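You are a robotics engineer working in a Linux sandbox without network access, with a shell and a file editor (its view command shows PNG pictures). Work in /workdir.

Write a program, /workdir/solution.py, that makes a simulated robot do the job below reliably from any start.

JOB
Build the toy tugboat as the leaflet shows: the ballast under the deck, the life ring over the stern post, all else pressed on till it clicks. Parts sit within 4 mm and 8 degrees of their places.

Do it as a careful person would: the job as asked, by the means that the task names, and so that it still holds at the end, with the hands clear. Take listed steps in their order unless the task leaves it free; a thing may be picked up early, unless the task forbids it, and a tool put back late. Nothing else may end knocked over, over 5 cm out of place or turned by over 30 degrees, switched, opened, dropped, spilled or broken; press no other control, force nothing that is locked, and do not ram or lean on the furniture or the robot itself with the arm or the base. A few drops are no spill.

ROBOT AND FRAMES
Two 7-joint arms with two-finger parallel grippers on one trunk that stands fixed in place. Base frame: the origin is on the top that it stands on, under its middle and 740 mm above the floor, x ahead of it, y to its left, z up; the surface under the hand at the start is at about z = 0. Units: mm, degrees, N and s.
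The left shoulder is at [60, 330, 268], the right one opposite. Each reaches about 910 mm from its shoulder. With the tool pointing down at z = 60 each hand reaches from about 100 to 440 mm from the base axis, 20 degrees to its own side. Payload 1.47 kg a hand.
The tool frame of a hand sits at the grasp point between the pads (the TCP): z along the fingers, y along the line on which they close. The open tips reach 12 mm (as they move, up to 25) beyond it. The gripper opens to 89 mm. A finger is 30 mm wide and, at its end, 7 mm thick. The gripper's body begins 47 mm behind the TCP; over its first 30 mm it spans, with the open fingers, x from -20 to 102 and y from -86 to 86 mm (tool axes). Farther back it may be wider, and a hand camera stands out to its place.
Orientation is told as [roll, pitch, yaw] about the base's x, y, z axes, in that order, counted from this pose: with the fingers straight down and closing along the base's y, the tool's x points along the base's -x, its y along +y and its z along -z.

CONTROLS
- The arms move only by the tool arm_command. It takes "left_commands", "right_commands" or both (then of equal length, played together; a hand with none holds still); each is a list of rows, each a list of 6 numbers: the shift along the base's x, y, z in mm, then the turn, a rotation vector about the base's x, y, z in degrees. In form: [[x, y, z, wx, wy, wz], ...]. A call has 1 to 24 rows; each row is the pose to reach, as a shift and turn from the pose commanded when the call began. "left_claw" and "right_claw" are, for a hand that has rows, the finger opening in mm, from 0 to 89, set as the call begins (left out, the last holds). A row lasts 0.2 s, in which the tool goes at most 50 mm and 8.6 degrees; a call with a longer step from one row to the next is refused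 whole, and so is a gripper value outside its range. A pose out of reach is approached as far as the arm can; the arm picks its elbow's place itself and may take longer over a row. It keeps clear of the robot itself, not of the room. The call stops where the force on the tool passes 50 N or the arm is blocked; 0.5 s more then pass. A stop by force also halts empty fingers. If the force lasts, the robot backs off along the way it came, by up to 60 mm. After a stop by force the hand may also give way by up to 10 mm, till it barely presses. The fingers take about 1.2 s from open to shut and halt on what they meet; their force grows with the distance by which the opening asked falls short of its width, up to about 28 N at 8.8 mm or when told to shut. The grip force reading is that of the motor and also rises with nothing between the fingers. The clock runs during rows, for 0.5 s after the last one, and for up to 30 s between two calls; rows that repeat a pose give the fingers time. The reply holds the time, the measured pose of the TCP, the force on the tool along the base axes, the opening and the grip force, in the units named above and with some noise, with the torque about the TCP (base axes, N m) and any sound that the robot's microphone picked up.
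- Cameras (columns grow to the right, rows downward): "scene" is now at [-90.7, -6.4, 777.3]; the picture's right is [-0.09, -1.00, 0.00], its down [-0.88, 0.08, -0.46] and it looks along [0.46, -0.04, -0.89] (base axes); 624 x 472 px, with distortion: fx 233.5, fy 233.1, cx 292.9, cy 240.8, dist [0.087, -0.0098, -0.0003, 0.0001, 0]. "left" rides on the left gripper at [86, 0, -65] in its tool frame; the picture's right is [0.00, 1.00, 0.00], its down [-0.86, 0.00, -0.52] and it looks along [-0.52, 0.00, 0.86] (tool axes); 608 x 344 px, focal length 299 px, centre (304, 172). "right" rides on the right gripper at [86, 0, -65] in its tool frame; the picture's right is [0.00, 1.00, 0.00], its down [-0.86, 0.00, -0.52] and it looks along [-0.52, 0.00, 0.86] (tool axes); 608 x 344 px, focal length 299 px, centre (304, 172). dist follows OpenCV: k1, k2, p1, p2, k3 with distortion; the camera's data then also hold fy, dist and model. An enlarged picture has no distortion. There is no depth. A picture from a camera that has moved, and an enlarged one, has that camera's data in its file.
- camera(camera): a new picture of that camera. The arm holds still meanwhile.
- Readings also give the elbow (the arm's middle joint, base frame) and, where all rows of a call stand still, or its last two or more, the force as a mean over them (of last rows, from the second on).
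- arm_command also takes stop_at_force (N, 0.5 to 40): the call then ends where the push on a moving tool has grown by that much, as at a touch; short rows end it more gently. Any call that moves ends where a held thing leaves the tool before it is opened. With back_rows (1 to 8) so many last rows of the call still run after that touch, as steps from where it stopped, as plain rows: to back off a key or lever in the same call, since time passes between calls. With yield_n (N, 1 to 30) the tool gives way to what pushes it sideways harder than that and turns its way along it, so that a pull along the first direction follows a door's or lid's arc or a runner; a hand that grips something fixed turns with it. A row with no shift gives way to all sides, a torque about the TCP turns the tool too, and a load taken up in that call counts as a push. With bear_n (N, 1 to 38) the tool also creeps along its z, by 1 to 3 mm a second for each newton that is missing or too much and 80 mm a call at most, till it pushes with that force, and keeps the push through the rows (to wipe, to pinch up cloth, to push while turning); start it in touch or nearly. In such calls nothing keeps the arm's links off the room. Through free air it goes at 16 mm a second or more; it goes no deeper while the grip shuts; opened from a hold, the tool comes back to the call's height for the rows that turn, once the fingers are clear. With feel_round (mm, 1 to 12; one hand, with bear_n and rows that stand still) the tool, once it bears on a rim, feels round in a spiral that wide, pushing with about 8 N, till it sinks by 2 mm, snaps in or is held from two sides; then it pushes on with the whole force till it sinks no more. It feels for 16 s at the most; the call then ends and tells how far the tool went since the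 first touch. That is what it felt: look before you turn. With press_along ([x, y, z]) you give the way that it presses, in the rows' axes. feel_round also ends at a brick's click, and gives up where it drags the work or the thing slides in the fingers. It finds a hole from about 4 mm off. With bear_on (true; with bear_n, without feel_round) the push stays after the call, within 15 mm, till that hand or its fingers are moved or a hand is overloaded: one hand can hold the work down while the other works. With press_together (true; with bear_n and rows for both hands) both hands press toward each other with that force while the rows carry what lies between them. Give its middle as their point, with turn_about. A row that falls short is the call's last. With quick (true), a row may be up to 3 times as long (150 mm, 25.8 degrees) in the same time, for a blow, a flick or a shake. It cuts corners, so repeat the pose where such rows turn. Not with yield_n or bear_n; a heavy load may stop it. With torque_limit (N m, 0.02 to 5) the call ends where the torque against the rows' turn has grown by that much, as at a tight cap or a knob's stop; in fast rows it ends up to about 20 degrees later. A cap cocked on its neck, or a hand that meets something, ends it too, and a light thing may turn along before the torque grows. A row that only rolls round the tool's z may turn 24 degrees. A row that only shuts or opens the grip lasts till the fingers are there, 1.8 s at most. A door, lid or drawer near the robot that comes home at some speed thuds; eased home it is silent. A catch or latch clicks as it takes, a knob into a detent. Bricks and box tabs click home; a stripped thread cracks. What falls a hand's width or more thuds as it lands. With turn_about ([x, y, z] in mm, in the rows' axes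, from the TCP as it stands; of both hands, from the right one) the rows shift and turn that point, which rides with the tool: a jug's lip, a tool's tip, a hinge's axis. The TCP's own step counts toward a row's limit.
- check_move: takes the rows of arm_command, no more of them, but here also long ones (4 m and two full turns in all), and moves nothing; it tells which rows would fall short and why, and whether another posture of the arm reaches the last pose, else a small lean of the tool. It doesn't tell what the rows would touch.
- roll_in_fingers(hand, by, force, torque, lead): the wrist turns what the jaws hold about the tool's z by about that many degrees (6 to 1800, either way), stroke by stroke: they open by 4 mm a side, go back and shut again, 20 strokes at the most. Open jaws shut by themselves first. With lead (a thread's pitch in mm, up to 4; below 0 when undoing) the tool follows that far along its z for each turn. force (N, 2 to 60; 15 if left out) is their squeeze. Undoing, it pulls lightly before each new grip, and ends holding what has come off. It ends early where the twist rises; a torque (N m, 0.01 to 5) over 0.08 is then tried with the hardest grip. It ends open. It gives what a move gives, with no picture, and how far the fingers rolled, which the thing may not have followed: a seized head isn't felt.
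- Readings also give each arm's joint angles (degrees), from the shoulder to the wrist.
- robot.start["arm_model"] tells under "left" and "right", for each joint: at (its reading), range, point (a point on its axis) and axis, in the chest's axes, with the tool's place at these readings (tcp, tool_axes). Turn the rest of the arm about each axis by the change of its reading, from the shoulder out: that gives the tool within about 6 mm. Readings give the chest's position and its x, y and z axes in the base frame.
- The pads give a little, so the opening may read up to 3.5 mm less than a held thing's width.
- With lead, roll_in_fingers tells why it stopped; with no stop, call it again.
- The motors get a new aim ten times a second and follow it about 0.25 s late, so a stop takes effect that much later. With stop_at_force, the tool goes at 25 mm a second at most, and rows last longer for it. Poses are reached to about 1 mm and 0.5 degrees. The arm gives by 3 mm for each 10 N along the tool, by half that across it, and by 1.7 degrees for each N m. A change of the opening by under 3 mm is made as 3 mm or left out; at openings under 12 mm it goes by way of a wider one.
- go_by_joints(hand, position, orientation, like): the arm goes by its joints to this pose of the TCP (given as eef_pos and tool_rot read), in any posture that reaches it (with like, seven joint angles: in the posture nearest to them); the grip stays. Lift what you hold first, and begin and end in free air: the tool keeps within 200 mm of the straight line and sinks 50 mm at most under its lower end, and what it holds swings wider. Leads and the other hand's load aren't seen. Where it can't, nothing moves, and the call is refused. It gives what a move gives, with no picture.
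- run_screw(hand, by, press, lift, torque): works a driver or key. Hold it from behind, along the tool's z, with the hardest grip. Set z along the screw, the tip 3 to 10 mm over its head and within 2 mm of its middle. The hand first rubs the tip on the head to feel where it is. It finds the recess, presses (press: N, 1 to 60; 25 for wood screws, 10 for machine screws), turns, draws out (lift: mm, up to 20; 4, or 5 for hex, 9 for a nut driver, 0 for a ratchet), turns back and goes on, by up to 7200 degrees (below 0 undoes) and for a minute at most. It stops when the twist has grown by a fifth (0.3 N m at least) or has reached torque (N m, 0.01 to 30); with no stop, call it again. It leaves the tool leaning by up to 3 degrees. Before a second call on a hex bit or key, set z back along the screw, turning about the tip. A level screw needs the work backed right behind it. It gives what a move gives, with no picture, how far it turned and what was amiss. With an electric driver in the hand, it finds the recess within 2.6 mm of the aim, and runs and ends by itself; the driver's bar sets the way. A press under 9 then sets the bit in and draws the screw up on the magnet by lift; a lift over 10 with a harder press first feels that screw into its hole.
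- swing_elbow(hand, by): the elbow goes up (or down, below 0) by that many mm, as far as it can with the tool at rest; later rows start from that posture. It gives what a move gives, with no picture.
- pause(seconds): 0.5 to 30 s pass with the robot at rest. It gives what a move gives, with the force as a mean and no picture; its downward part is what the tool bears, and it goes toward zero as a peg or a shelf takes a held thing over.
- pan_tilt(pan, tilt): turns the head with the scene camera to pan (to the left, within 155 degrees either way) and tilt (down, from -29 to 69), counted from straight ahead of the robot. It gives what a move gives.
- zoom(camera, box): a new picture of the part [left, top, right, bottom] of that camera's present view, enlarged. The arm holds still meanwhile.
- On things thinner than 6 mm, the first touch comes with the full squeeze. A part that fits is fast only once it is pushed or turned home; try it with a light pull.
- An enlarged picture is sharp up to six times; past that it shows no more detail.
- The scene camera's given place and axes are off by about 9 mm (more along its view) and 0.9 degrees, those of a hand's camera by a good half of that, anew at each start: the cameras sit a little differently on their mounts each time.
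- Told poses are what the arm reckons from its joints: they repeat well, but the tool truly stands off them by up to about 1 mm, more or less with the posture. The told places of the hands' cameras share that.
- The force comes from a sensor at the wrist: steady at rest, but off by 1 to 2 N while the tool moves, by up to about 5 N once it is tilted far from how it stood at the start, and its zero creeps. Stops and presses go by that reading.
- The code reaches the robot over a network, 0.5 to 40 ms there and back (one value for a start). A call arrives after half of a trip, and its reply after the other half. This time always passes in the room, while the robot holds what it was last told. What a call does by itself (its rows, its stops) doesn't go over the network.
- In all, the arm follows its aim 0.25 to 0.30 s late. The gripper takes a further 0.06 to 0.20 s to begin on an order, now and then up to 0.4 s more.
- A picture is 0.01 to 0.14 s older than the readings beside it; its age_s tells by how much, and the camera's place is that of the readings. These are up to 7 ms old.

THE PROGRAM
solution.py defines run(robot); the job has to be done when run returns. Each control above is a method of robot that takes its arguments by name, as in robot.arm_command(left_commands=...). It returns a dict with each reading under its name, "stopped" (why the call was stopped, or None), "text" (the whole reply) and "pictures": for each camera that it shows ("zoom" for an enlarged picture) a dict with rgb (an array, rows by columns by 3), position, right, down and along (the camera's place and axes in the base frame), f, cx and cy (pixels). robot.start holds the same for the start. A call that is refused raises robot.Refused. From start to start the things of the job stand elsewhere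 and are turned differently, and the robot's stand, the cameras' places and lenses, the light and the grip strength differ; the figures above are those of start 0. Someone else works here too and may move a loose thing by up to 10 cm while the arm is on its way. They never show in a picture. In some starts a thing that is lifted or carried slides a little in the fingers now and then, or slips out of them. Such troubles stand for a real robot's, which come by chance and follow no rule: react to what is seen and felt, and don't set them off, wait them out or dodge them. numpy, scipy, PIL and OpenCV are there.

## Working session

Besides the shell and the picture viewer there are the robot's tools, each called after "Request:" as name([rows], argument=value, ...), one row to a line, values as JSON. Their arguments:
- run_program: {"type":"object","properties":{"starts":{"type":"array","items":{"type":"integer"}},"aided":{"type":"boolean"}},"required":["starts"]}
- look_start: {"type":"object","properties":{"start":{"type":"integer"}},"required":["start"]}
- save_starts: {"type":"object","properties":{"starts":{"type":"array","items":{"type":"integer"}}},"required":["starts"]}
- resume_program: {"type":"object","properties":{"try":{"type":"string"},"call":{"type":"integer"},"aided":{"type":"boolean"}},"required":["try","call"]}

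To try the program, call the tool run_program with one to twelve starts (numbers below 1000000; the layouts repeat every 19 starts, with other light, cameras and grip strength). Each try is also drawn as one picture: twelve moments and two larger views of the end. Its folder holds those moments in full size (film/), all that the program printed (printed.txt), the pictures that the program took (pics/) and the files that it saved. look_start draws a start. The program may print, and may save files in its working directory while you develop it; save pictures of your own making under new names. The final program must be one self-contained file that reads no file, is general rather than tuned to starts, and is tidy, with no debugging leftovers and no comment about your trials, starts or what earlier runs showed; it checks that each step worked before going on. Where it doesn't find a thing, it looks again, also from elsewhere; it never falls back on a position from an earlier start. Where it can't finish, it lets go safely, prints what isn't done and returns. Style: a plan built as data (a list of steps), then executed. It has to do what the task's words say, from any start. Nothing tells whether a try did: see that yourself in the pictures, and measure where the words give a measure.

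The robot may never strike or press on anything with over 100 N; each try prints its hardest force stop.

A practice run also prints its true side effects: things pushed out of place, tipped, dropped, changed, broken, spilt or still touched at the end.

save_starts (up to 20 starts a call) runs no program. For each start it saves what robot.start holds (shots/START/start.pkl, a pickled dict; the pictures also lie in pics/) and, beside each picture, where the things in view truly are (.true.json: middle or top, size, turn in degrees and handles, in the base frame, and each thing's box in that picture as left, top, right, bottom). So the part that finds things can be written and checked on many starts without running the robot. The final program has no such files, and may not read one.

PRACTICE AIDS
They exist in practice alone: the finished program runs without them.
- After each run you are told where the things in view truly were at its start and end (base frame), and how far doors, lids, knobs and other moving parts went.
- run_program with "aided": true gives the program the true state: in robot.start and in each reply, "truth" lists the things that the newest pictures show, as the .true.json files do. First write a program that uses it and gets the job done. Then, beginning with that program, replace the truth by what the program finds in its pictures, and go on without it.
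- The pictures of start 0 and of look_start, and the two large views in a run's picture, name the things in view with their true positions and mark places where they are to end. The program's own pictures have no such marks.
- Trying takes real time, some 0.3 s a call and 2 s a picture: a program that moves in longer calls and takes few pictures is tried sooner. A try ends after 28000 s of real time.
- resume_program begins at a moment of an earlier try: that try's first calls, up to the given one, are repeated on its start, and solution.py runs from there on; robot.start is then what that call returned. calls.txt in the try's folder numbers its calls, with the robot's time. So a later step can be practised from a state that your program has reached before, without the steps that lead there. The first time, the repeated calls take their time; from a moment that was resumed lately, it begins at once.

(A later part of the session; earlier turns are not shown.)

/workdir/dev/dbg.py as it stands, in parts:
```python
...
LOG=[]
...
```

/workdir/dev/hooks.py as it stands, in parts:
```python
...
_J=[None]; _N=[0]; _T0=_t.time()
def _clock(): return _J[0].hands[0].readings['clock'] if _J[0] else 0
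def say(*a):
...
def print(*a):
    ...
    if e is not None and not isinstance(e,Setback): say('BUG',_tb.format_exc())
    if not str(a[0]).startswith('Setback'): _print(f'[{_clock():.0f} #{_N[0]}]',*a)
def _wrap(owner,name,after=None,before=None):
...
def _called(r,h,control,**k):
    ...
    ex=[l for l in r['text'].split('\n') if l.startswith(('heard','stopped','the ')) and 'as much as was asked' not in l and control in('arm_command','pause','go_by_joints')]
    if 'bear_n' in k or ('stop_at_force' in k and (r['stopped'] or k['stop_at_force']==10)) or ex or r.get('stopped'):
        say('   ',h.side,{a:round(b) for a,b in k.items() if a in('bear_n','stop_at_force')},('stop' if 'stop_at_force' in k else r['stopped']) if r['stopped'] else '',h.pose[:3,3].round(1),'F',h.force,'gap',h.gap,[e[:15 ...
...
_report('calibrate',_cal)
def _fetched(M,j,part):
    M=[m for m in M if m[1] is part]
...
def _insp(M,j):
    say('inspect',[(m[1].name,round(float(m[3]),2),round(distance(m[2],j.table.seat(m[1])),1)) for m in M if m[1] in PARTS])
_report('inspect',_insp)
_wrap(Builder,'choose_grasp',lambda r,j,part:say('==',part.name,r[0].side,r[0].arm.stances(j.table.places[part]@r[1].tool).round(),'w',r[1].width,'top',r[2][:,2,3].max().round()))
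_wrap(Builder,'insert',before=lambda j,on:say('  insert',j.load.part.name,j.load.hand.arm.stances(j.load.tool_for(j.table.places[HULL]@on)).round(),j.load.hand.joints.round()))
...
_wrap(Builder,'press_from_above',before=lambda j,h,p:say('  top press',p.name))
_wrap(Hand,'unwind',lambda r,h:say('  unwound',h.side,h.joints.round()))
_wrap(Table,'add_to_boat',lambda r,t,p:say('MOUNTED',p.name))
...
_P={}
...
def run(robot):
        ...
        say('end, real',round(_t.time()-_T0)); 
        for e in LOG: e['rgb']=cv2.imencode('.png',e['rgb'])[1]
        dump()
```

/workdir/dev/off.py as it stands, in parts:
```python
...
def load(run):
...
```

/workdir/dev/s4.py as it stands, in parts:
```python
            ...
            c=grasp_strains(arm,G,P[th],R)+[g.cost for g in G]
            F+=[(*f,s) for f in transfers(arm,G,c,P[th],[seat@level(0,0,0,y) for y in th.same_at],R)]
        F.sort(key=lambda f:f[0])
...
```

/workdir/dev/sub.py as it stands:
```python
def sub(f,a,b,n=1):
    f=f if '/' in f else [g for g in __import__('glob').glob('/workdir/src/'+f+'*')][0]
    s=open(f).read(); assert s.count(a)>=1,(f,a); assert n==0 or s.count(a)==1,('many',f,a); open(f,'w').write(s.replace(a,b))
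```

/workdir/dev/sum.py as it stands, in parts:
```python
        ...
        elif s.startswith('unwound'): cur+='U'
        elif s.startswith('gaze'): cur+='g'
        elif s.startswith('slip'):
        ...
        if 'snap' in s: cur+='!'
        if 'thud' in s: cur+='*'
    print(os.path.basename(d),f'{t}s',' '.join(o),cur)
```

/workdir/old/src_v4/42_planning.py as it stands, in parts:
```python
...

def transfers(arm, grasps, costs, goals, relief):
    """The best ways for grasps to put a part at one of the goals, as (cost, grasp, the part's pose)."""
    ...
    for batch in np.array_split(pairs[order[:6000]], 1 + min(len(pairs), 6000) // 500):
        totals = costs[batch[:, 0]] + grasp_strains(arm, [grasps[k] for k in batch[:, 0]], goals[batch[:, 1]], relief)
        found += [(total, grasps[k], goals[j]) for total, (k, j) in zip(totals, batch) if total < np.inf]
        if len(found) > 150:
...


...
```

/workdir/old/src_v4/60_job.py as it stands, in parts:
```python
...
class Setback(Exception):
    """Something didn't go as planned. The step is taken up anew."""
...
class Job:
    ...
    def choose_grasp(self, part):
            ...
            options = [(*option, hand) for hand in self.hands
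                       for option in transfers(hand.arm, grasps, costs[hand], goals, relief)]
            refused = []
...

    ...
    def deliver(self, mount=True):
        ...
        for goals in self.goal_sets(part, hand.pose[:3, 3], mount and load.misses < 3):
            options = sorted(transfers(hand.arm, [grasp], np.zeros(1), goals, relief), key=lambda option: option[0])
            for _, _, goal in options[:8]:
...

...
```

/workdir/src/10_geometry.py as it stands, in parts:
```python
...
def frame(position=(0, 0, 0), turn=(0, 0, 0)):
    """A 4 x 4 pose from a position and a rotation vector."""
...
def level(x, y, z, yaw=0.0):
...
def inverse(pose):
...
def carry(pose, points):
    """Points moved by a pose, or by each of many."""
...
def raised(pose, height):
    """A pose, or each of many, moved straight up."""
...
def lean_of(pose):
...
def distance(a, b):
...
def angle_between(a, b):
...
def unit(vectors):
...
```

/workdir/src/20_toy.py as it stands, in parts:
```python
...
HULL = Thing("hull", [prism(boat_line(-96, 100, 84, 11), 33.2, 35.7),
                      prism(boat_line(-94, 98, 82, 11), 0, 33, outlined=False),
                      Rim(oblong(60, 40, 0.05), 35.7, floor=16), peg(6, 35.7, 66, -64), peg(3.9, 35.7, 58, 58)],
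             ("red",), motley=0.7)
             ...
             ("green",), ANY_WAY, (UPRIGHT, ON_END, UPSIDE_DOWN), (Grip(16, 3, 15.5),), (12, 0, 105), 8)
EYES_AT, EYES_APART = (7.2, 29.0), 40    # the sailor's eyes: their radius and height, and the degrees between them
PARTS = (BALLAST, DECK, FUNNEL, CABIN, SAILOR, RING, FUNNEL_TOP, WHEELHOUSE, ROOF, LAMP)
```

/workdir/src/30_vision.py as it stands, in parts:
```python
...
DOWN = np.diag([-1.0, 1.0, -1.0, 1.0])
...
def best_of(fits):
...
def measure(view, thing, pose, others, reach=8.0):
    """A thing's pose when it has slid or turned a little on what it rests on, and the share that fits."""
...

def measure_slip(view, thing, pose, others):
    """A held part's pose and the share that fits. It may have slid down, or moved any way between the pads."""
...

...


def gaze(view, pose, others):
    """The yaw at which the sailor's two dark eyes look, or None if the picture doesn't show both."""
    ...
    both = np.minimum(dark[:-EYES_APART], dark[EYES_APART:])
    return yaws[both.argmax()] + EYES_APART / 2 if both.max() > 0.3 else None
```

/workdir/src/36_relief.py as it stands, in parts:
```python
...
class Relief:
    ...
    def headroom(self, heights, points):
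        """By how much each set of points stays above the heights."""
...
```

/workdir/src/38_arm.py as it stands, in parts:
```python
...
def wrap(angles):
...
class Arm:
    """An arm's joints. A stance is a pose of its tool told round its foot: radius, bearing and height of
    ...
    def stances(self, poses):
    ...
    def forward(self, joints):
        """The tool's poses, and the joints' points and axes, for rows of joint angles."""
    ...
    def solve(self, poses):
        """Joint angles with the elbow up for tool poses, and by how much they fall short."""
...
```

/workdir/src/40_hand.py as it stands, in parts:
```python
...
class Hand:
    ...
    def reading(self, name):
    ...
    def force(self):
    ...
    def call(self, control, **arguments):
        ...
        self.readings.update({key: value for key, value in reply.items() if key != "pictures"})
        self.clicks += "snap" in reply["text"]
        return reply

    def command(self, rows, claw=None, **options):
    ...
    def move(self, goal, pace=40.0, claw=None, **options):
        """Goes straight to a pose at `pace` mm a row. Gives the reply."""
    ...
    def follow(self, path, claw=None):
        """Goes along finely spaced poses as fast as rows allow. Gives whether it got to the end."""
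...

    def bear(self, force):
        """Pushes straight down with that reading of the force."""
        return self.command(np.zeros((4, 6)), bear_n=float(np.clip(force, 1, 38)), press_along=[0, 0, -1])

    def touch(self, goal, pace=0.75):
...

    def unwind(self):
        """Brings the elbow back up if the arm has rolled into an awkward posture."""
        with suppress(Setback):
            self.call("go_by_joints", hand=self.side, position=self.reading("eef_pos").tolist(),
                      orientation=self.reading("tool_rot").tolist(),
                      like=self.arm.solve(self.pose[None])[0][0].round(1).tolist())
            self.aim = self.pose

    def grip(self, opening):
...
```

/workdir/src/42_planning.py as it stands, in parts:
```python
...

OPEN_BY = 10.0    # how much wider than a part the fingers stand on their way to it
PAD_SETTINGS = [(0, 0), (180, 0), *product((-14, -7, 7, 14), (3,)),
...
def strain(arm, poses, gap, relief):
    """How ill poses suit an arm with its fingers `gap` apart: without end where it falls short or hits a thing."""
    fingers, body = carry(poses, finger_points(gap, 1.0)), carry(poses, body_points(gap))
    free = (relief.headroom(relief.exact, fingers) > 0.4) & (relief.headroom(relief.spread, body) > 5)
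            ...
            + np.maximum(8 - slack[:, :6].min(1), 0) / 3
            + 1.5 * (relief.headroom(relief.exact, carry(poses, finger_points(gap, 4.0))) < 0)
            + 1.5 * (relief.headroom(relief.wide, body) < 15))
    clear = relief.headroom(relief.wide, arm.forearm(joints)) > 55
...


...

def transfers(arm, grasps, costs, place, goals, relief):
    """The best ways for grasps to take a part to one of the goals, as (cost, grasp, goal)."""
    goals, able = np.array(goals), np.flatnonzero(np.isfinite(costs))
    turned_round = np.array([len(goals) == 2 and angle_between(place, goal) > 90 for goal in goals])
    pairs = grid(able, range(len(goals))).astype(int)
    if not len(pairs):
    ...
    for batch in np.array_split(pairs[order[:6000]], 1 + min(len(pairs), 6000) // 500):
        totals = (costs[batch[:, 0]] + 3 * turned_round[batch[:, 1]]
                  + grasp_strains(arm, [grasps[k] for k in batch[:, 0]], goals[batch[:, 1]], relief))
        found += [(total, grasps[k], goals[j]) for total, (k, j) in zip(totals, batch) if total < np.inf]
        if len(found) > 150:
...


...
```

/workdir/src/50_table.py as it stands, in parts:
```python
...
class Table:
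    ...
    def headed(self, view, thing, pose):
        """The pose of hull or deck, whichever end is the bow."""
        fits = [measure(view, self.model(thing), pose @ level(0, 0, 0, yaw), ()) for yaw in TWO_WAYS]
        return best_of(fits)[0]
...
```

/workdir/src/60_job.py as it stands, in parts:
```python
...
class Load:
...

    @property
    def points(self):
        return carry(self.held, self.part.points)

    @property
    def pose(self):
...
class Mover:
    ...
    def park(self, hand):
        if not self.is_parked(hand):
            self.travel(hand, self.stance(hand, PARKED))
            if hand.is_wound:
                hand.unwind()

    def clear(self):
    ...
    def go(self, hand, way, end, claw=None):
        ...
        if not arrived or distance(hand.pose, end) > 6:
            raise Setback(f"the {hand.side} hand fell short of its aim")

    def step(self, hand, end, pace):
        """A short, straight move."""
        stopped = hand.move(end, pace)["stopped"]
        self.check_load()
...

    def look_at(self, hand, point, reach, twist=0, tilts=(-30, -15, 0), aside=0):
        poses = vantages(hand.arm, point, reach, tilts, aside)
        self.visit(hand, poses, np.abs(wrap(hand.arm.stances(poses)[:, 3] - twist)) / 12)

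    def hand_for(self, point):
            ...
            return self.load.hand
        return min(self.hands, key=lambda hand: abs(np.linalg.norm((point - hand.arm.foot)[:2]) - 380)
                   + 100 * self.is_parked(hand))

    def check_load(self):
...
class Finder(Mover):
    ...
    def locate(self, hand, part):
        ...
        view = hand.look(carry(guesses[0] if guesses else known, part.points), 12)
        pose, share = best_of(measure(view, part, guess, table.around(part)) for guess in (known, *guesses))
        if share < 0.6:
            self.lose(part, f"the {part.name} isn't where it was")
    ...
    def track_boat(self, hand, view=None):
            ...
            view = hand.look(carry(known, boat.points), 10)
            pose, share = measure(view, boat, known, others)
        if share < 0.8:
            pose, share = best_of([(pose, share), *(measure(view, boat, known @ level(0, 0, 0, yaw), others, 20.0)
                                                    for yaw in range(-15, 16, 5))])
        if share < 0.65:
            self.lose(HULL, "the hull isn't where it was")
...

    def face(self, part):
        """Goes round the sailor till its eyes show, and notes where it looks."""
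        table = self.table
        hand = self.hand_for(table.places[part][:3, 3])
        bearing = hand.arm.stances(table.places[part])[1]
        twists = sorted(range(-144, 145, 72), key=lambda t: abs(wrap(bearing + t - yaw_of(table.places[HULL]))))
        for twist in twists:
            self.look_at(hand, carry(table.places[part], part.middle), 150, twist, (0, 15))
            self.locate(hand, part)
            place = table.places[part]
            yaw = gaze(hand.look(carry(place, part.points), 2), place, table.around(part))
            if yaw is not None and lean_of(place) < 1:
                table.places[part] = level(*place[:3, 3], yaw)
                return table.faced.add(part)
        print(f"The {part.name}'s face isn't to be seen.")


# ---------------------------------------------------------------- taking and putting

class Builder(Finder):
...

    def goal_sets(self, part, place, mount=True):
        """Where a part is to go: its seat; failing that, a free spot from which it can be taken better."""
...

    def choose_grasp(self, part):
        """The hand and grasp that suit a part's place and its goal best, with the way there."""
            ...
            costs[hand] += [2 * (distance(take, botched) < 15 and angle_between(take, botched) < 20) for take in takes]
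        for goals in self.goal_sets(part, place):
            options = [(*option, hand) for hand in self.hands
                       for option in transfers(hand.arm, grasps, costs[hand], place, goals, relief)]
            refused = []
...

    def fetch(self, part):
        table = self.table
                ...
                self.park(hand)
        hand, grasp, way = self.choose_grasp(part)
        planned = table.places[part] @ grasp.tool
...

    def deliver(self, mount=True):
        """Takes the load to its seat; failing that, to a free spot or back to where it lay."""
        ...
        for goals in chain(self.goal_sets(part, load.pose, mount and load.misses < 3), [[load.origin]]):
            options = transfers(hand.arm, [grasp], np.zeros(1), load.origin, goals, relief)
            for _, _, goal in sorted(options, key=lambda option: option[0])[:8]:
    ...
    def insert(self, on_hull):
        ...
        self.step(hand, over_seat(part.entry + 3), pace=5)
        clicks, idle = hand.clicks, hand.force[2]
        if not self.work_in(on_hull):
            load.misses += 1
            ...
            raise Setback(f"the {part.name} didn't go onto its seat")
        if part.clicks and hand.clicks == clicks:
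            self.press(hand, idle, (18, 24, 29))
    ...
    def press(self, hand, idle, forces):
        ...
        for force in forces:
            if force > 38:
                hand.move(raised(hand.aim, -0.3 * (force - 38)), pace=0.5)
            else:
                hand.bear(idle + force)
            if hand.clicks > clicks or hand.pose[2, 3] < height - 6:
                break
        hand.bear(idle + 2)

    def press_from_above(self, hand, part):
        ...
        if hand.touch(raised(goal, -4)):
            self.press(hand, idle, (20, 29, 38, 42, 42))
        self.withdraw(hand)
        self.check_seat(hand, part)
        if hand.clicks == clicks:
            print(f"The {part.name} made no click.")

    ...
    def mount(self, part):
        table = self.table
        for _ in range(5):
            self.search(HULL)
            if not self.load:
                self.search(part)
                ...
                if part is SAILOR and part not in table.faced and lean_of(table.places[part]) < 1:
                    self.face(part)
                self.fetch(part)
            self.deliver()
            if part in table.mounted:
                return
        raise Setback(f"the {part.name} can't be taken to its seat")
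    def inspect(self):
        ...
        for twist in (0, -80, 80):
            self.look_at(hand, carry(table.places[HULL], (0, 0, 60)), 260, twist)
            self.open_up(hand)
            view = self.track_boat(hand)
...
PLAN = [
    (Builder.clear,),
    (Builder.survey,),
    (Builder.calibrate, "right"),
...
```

```bash
cd /workdir && cat > /tmp/ed.py <<'E'
exec(open('dev/sub.py').read())
# eyes
sub('20','(7.2, 29.0), 40 ','(7.2, 29.0), 44 ')
sub('30','''    return yaws[both.argmax()] + EYES_APART / 2 if both.max() > 0.3 else None
''','''    if both.max() < 0.3:
        return None
    side = 1 if both.argmax() < len(both) / 2 else -1
    nearer = np.abs(yaws - yaws[both.argmax() + EYES_APART * (side > 0)]) <= 14
    return np.average(yaws, weights=nearer * (dark > 0.6 * dark[nearer].max())) - side * EYES_APART / 2
''')
sub('30','''def measure_slip(''','''def measure_widely(view, thing, pose, others, reach=20.0, span=15):
    """The same for a thing that may be farther off, and turned by up to `span`."""
    found = measure(view, thing, pose, others)
    if found[1] > 0.8:
        return found
    middle = frame(carry(pose, thing.middle))
    return best_of([found, *(measure(view, thing, middle @ level(0, 0, 0, yaw) @ inverse(middle) @ pose, others, reach)
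                             for yaw in range(-span, span + 1, 5))])


def measure_slip(''')
sub('50','fits = [measure(view, self.model(thing)','fits = [measure_widely(view, self.model(thing)')
# hand
sub('40','''self.clicks += "snap" in reply["text"]''','''heard = " ".join(line for line in reply["text"].splitlines() if line.startswith("heard"))
        self.clicks += heard.count("snap") - heard.count("pop")''')
sub('40','''    def bear(self, force):
        """Pushes straight down with that reading of the force."""
        return self.command(np.zeros((4, 6)), bear_n=float(np.clip(force, 1, 38)), press_along=[0, 0, -1])
''','''    def bear(self, force, idle):
        """Pushes down with that force over the `idle` reading. Makes up for the arm's give, which shoves sideways."""
        felt, rows = self.force - idle, np.zeros((4, 6))
        outward = unit((self.pose[:3, 3] - self.arm.foot) * [1, 1, 0])
        rows[:, :3] = np.outer((0.5, 0.8, 1, 1), 0.15 * (felt * [1, 1, 0] - (force - felt[2]) * outward))
        if idle[2] + force <= 38:
            return self.command(rows, bear_n=float(max(idle[2] + force, 1)), press_along=[0, 0, -1])
        rows[:, 2] = np.multiply((0.5, 0.8, 1, 1), -0.25 * min(force - felt[2], 8))
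        return self.command(rows)
''')
sub('40','''    @property
    def is_wound(self):
        return abs(self.joints[2]) > 75
''','''    @property
    def swivel(self):
        """How far the upper arm is rolled out of the posture with the elbow up."""
        return abs(self.joints[2])
''')
sub('40','''    def unwind(self):
        """Brings the elbow back up if the arm has rolled into an awkward posture."""
        with suppress(Setback):
            self.call("go_by_joints", hand=self.side, position=self.reading("eef_pos").tolist(),
                      orientation=self.reading("tool_rot").tolist(),
                      like=self.arm.solve(self.pose[None])[0][0].round(1).tolist())
            self.aim = self.pose
''','''    def go_by_joints(self, goal):
        """Goes through free air to a pose, in the posture with the elbow up."""
        angles = Rotation.from_matrix((goal @ DOWN)[:3, :3]).as_euler("xyz", degrees=True)
        self.call("go_by_joints", hand=self.side, position=goal[:3, 3].tolist(), orientation=angles.tolist(),
                  like=self.arm.solve(goal[None])[0][0].tolist())
        self.aim = self.pose

    def lift_elbow(self):
        """Brings an elbow that has sagged sideways back up."""
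        joints, _ = self.arm.solve(self.pose[None])
        sag = self.arm.forward(joints)[1][0, 3, 2] - self.reading("elbow")[2]
        if sag > 35 and self.swivel < 85:
            self.call("swing_elbow", hand=self.side, by=float(sag))
''')
sub('42','OPEN_BY = 10.0 ','OPEN_BY = 8.0 ')
sub('42','''    fingers, body = carry(poses, finger_points(gap, 1.0)), carry(poses, body_points(gap))''','''    fingers, body = carry(poses, finger_points(gap, -0.5)), carry(poses, body_points(gap))''')
sub('42','''            + 1.5 * (relief.headroom(relief.exact, carry(poses, finger_points(gap, 4.0))) < 0)
''','''            + sum(price * (relief.headroom(relief.exact, carry(poses, finger_points(gap, margin))) < 0.4)
                  for margin, price in ((1.0, 4.0), (4.0, 1.5)))
''')
sub('42','''def transfers(arm, grasps, costs, place, goals, relief):''','''def transfers(arm, grasps, costs, goals, relief):''')
sub('42','''    turned_round = np.array([len(goals) == 2 and angle_between(place, goal) > 90 for goal in goals])
''','')
sub('42','''        totals = (costs[batch[:, 0]] + 3 * turned_round[batch[:, 1]]
                  + grasp_strains(arm, [grasps[k] for k in batch[:, 0]], goals[batch[:, 1]], relief))
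''','''        totals = costs[batch[:, 0]] + grasp_strains(arm, [grasps[k] for k in batch[:, 0]], goals[batch[:, 1]], relief)
''')
sub('60','costs[hand], place, goals','costs[hand], goals')
sub('60','np.zeros(1), load.origin, goals','np.zeros(1), goals')
sub('/workdir/dev/s4.py','transfers(arm,G,c,P[th],[seat','transfers(arm,G,c,[seat')
# job
sub('60','''        if not self.is_parked(hand):
            self.travel(hand, self.stance(hand, PARKED))
            if hand.is_wound:
                hand.unwind()
''','''        if self.is_parked(hand):
            return
        parked = self.stance(hand, PARKED)
        with suppress(Setback):
            self.travel(hand, parked)
        if not self.is_parked(hand):
            self.step(hand, raised(hand.pose, max(380 - hand.pose[2, 3], 0)), pace=25)
            hand.go_by_joints(parked)
        elif hand.swivel > 35:
            with suppress(Setback):
                hand.go_by_joints(parked)

    def wake(self):
        """Raises the hands and turns their cameras outward."""
        for hand in self.hands:
            first = hand.arm.stances(hand.pose)
            wrist = -hand.arm.axes[0, 2] * hand.joints[6]
            first[3] = wrist + wrap(first[3] - wrist)
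            self.step(hand, raised(hand.pose, max(340 - first[2], 0)), pace=25)
            first[2] = hand.pose[2, 3]
            hand.follow(hand.arm.poses(np.linspace(first, [*first[:3], 0, 0, 0], 200)))
''')
sub('60','''            raise Setback(f"the {hand.side} hand fell short of its aim")

    def step(''','''            raise Setback(f"the {hand.side} hand fell short of its aim")
        with suppress(Setback):
            hand.lift_elbow()

    def step(''')
sub('60','''    def look_at(self, hand, point, reach, twist=0, tilts=(-30, -15, 0), aside=0):
        poses = vantages(hand.arm, point, reach, tilts, aside)
        self.visit(hand, poses, np.abs(wrap(hand.arm.stances(poses)[:, 3] - twist)) / 12)
''','''    def look_at(self, hand, point, reach, twist=0, tilts=(-30, -15, 0), aside=0, leeway=180):
        poses = vantages(hand.arm, point, reach, tilts, aside)
        off = np.abs(wrap(hand.arm.stances(poses)[:, 3] - twist))
        self.visit(hand, poses, np.where(off <= leeway, off / 12, np.inf))
''')
sub('60','''        return min(self.hands, key=lambda hand: abs(np.linalg.norm((point - hand.arm.foot)[:2]) - 380)
                   + 100 * self.is_parked(hand))
''','''        reaches = [np.linalg.norm((point - hand.arm.foot)[:2]) for hand in self.hands]
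        costs = [abs(own - 380) + 3 * max(260 - other, 0) + 100 * self.is_parked(hand)
                 for hand, own, other in zip(self.hands, reaches, reaches[::-1])]
        return self.hands[np.argmin(costs)]
''')
sub('60','''        pose, share = best_of(measure(view, part, guess, table.around(part)) for guess in (known, *guesses))
''','''        others = table.around(part)
        fits = [measure_widely(view, part, known, others), *(measure(view, part, guess, others) for guess in guesses)]
        pose, share = max(fits, key=lambda found: found[1] + 0.06 * (lean_of(found[0]) < 1))
''')
sub('60','''            pose, share = measure(view, boat, known, others)
        if share < 0.8:
            pose, share = best_of([(pose, share), *(measure(view, boat, known @ level(0, 0, 0, yaw), others, 20.0)
                                                    for yaw in range(-15, 16, 5))])
''','''            pose, share = measure_widely(view, boat, known, others)
''')
s=open('src/60_job.py').read(); a=s.index('    def face('); b=s.index('# ---------------------------------------------------------------- taking')
open('src/60_job.py','w').write(s[:a]+'''    def face(self, part):
        """Goes round the sailor till its eyes show, and notes where it looks."""
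        table = self.table
        hand = self.hand_for(table.places[part][:3, 3])
        for twist in (0, -70, -140, 70, 140):
            try:
                self.look_at(hand, carry(table.places[part], part.middle), 160, twist, (0, 15, 30), leeway=35)
            except Setback:
                continue
            self.locate(hand, part)
            place = table.places[part]
            yaw = gaze(hand.look(carry(place, part.points), 2), place, table.around(part))
            if yaw is not None and lean_of(place) < 1:
                table.places[part] = level(*place[:3, 3], yaw)
                return table.faced.add(part)


'''+s[b:])
sub('60','if hand.is_wound:','if hand.swivel > 75:')
sub('60','''        clicks, idle = hand.clicks, hand.force[2]
''','''        clicks, idle = hand.clicks, hand.force
''',0)
sub('60','''            if force > 38:
                hand.move(raised(hand.aim, -0.3 * (force - 38)), pace=0.5)
            else:
                hand.bear(idle + force)
''','''            hand.bear(force, idle)
''')
sub('60','hand.bear(idle + 2)','hand.bear(2, idle)')
sub('60','(20, 29, 38, 42, 42)','(20, 29, 36, 42, 45)')
sub('60','''        if part.clicks and hand.clicks == clicks:''','''        if part.clicks and hand.clicks <= clicks:''')
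sub('60','''        if hand.clicks == clicks:
            print''','''        if hand.clicks <= clicks:
            print''')
sub('60','''    def choose_grasp(self, part):''','''    def choose_grasp(self, part, mount):''')
sub('60','for goals in self.goal_sets(part, place):','for goals in self.goal_sets(part, place, mount):')
sub('60','def fetch(self, part):','def fetch(self, part, mount):')
sub('60','self.choose_grasp(part)','self.choose_grasp(part, mount)')
sub('60','def deliver(self, mount=True):','def deliver(self, mount):')
sub('60','def goal_sets(self, part, place, mount=True):','def goal_sets(self, part, place, mount):')
sub('60','''        for _ in range(5):
            self.search(HULL)
''','''        for turn in range(5):
            self.search(HULL)
            ready = True
''')
sub('60','''                    self.face(part)
                self.fetch(part)
            self.deliver()
''','''                    self.face(part)
                    ready = part in table.faced or turn > 1
                self.fetch(part, ready)
            self.deliver(ready)
''')
sub('60','''            self.look_at(hand, carry(table.places[HULL], (0, 0, 60)), 260, twist)
''','''            self.look_at(hand, carry(table.places[HULL], (0, 0, 60)), 230, twist, tilts=(15, 25))
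''')
sub('60','''    (Builder.clear,),
    (Builder.survey,),''','''    (Builder.wake,),
    (Builder.clear,),
    (Builder.survey,),''')
H='/workdir/dev/hooks.py'
sub(H,"lambda r,j,part:say('=='","lambda r,j,part,m:say('=='")
sub(H,"def _fetched(M,j,part):","def _fetched(M,j,part,m):")
sub(H,"_wrap(Hand,'unwind',lambda r,h:say('  unwound',h.side,h.joints.round()))","_wrap(Hand,'go_by_joints',lambda r,h,g:say('  unwound',h.side,_P['j'],h.joints.round()),lambda h,g:_P.update(j=h.joints.round()))\n_wrap(Hand,'lift_elbow',lambda r,h:_P['n']<_N[0] and say('  elbow',h.side,_P['j'],h.joints.round(),round(distance(h.pose,_P['p']),1),round(_clock()-_P['t'],1)),lambda h:_P.update(j=h.joints.round(),n=_N[0],p=h.pose,t=_clock()))")
sub(H,"    if not str(a[0]).startswith('Setback')","    if _J[0]: t=_J[0].table; LOG.append(dict(tag='state',n=_N[0],places={k.name:p for k,p in t.places.items()},trays=t.trays,mounted=[p.name for p in t.mounted],unknown=t.unknown[::8,::8].copy(),hints={k.name:p for k,p in _J[0].hints.items()}))\n    if not str(a[0]).startswith('Setback')")
sub(H,"for e in LOG: e['rgb']=cv2.imencode('.png',e['rgb'])[1]","for e in LOG:\n            if 'rgb' in e: e['rgb']=cv2.imencode('.png',e['rgb'])[1]")
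sub(H,"round(distance(m[2],j.table.seat(m[1])),1)","round(float(distance(m[2],j.table.seat(m[1]))),1)")
sub(H,"if 'bear_n' in k or (","if 'bear_n' in k or (control=='arm_command' and h.force[2]>10) or (")
sub('/workdir/dev/sum.py',"        elif s.startswith('gaze')","        elif s.startswith('elbow'): cur+='e'\n        elif s.startswith('gaze')")
sub('/workdir/dev/sum.py',"        if 'thud' in s","        if 'pop' in s: cur+='POP'\n        if 'thud' in s")
E
python3 /tmp/ed.py && ./build.sh dev && python3 dev/f2.py 018 && python3 - <<'E'
exec(open('/workdir/dev/off.py').read())
for n in range(19):
    st=pickle.load(open(f'shots/{n}/start.pkl','rb'))
    o=''
    for s in('left','right'):
        A=Arm(st,s); p=frame(st[s+'_eef_pos'])@DOWN; o+=f" {A.stances(p)[3]:.0f}/{-A.axes[0,2]*st[s+'_joint angles'][6]:.0f}"
    print(o,end=';')
E
```

```text
 -135/-134 -92/-93; 157/149 142/142; -142/-141 -178/-156; -138/-136 -91/-92; -130/-130 -91/-92; 169/159 143/142; -132/-132 -93/-93; -141/-140 -170/-150; -139/-138 -160/-149; -138/-136 -91/-91; -129/-129 -91/-92; 150/142 137/136; 164/155 145/139; 167/158 141/140; -132/-131 -162/-150; 96/96 140/139; -166/-134 149/146; 176/-154 139/140; -143/-142 -158/-145;
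```

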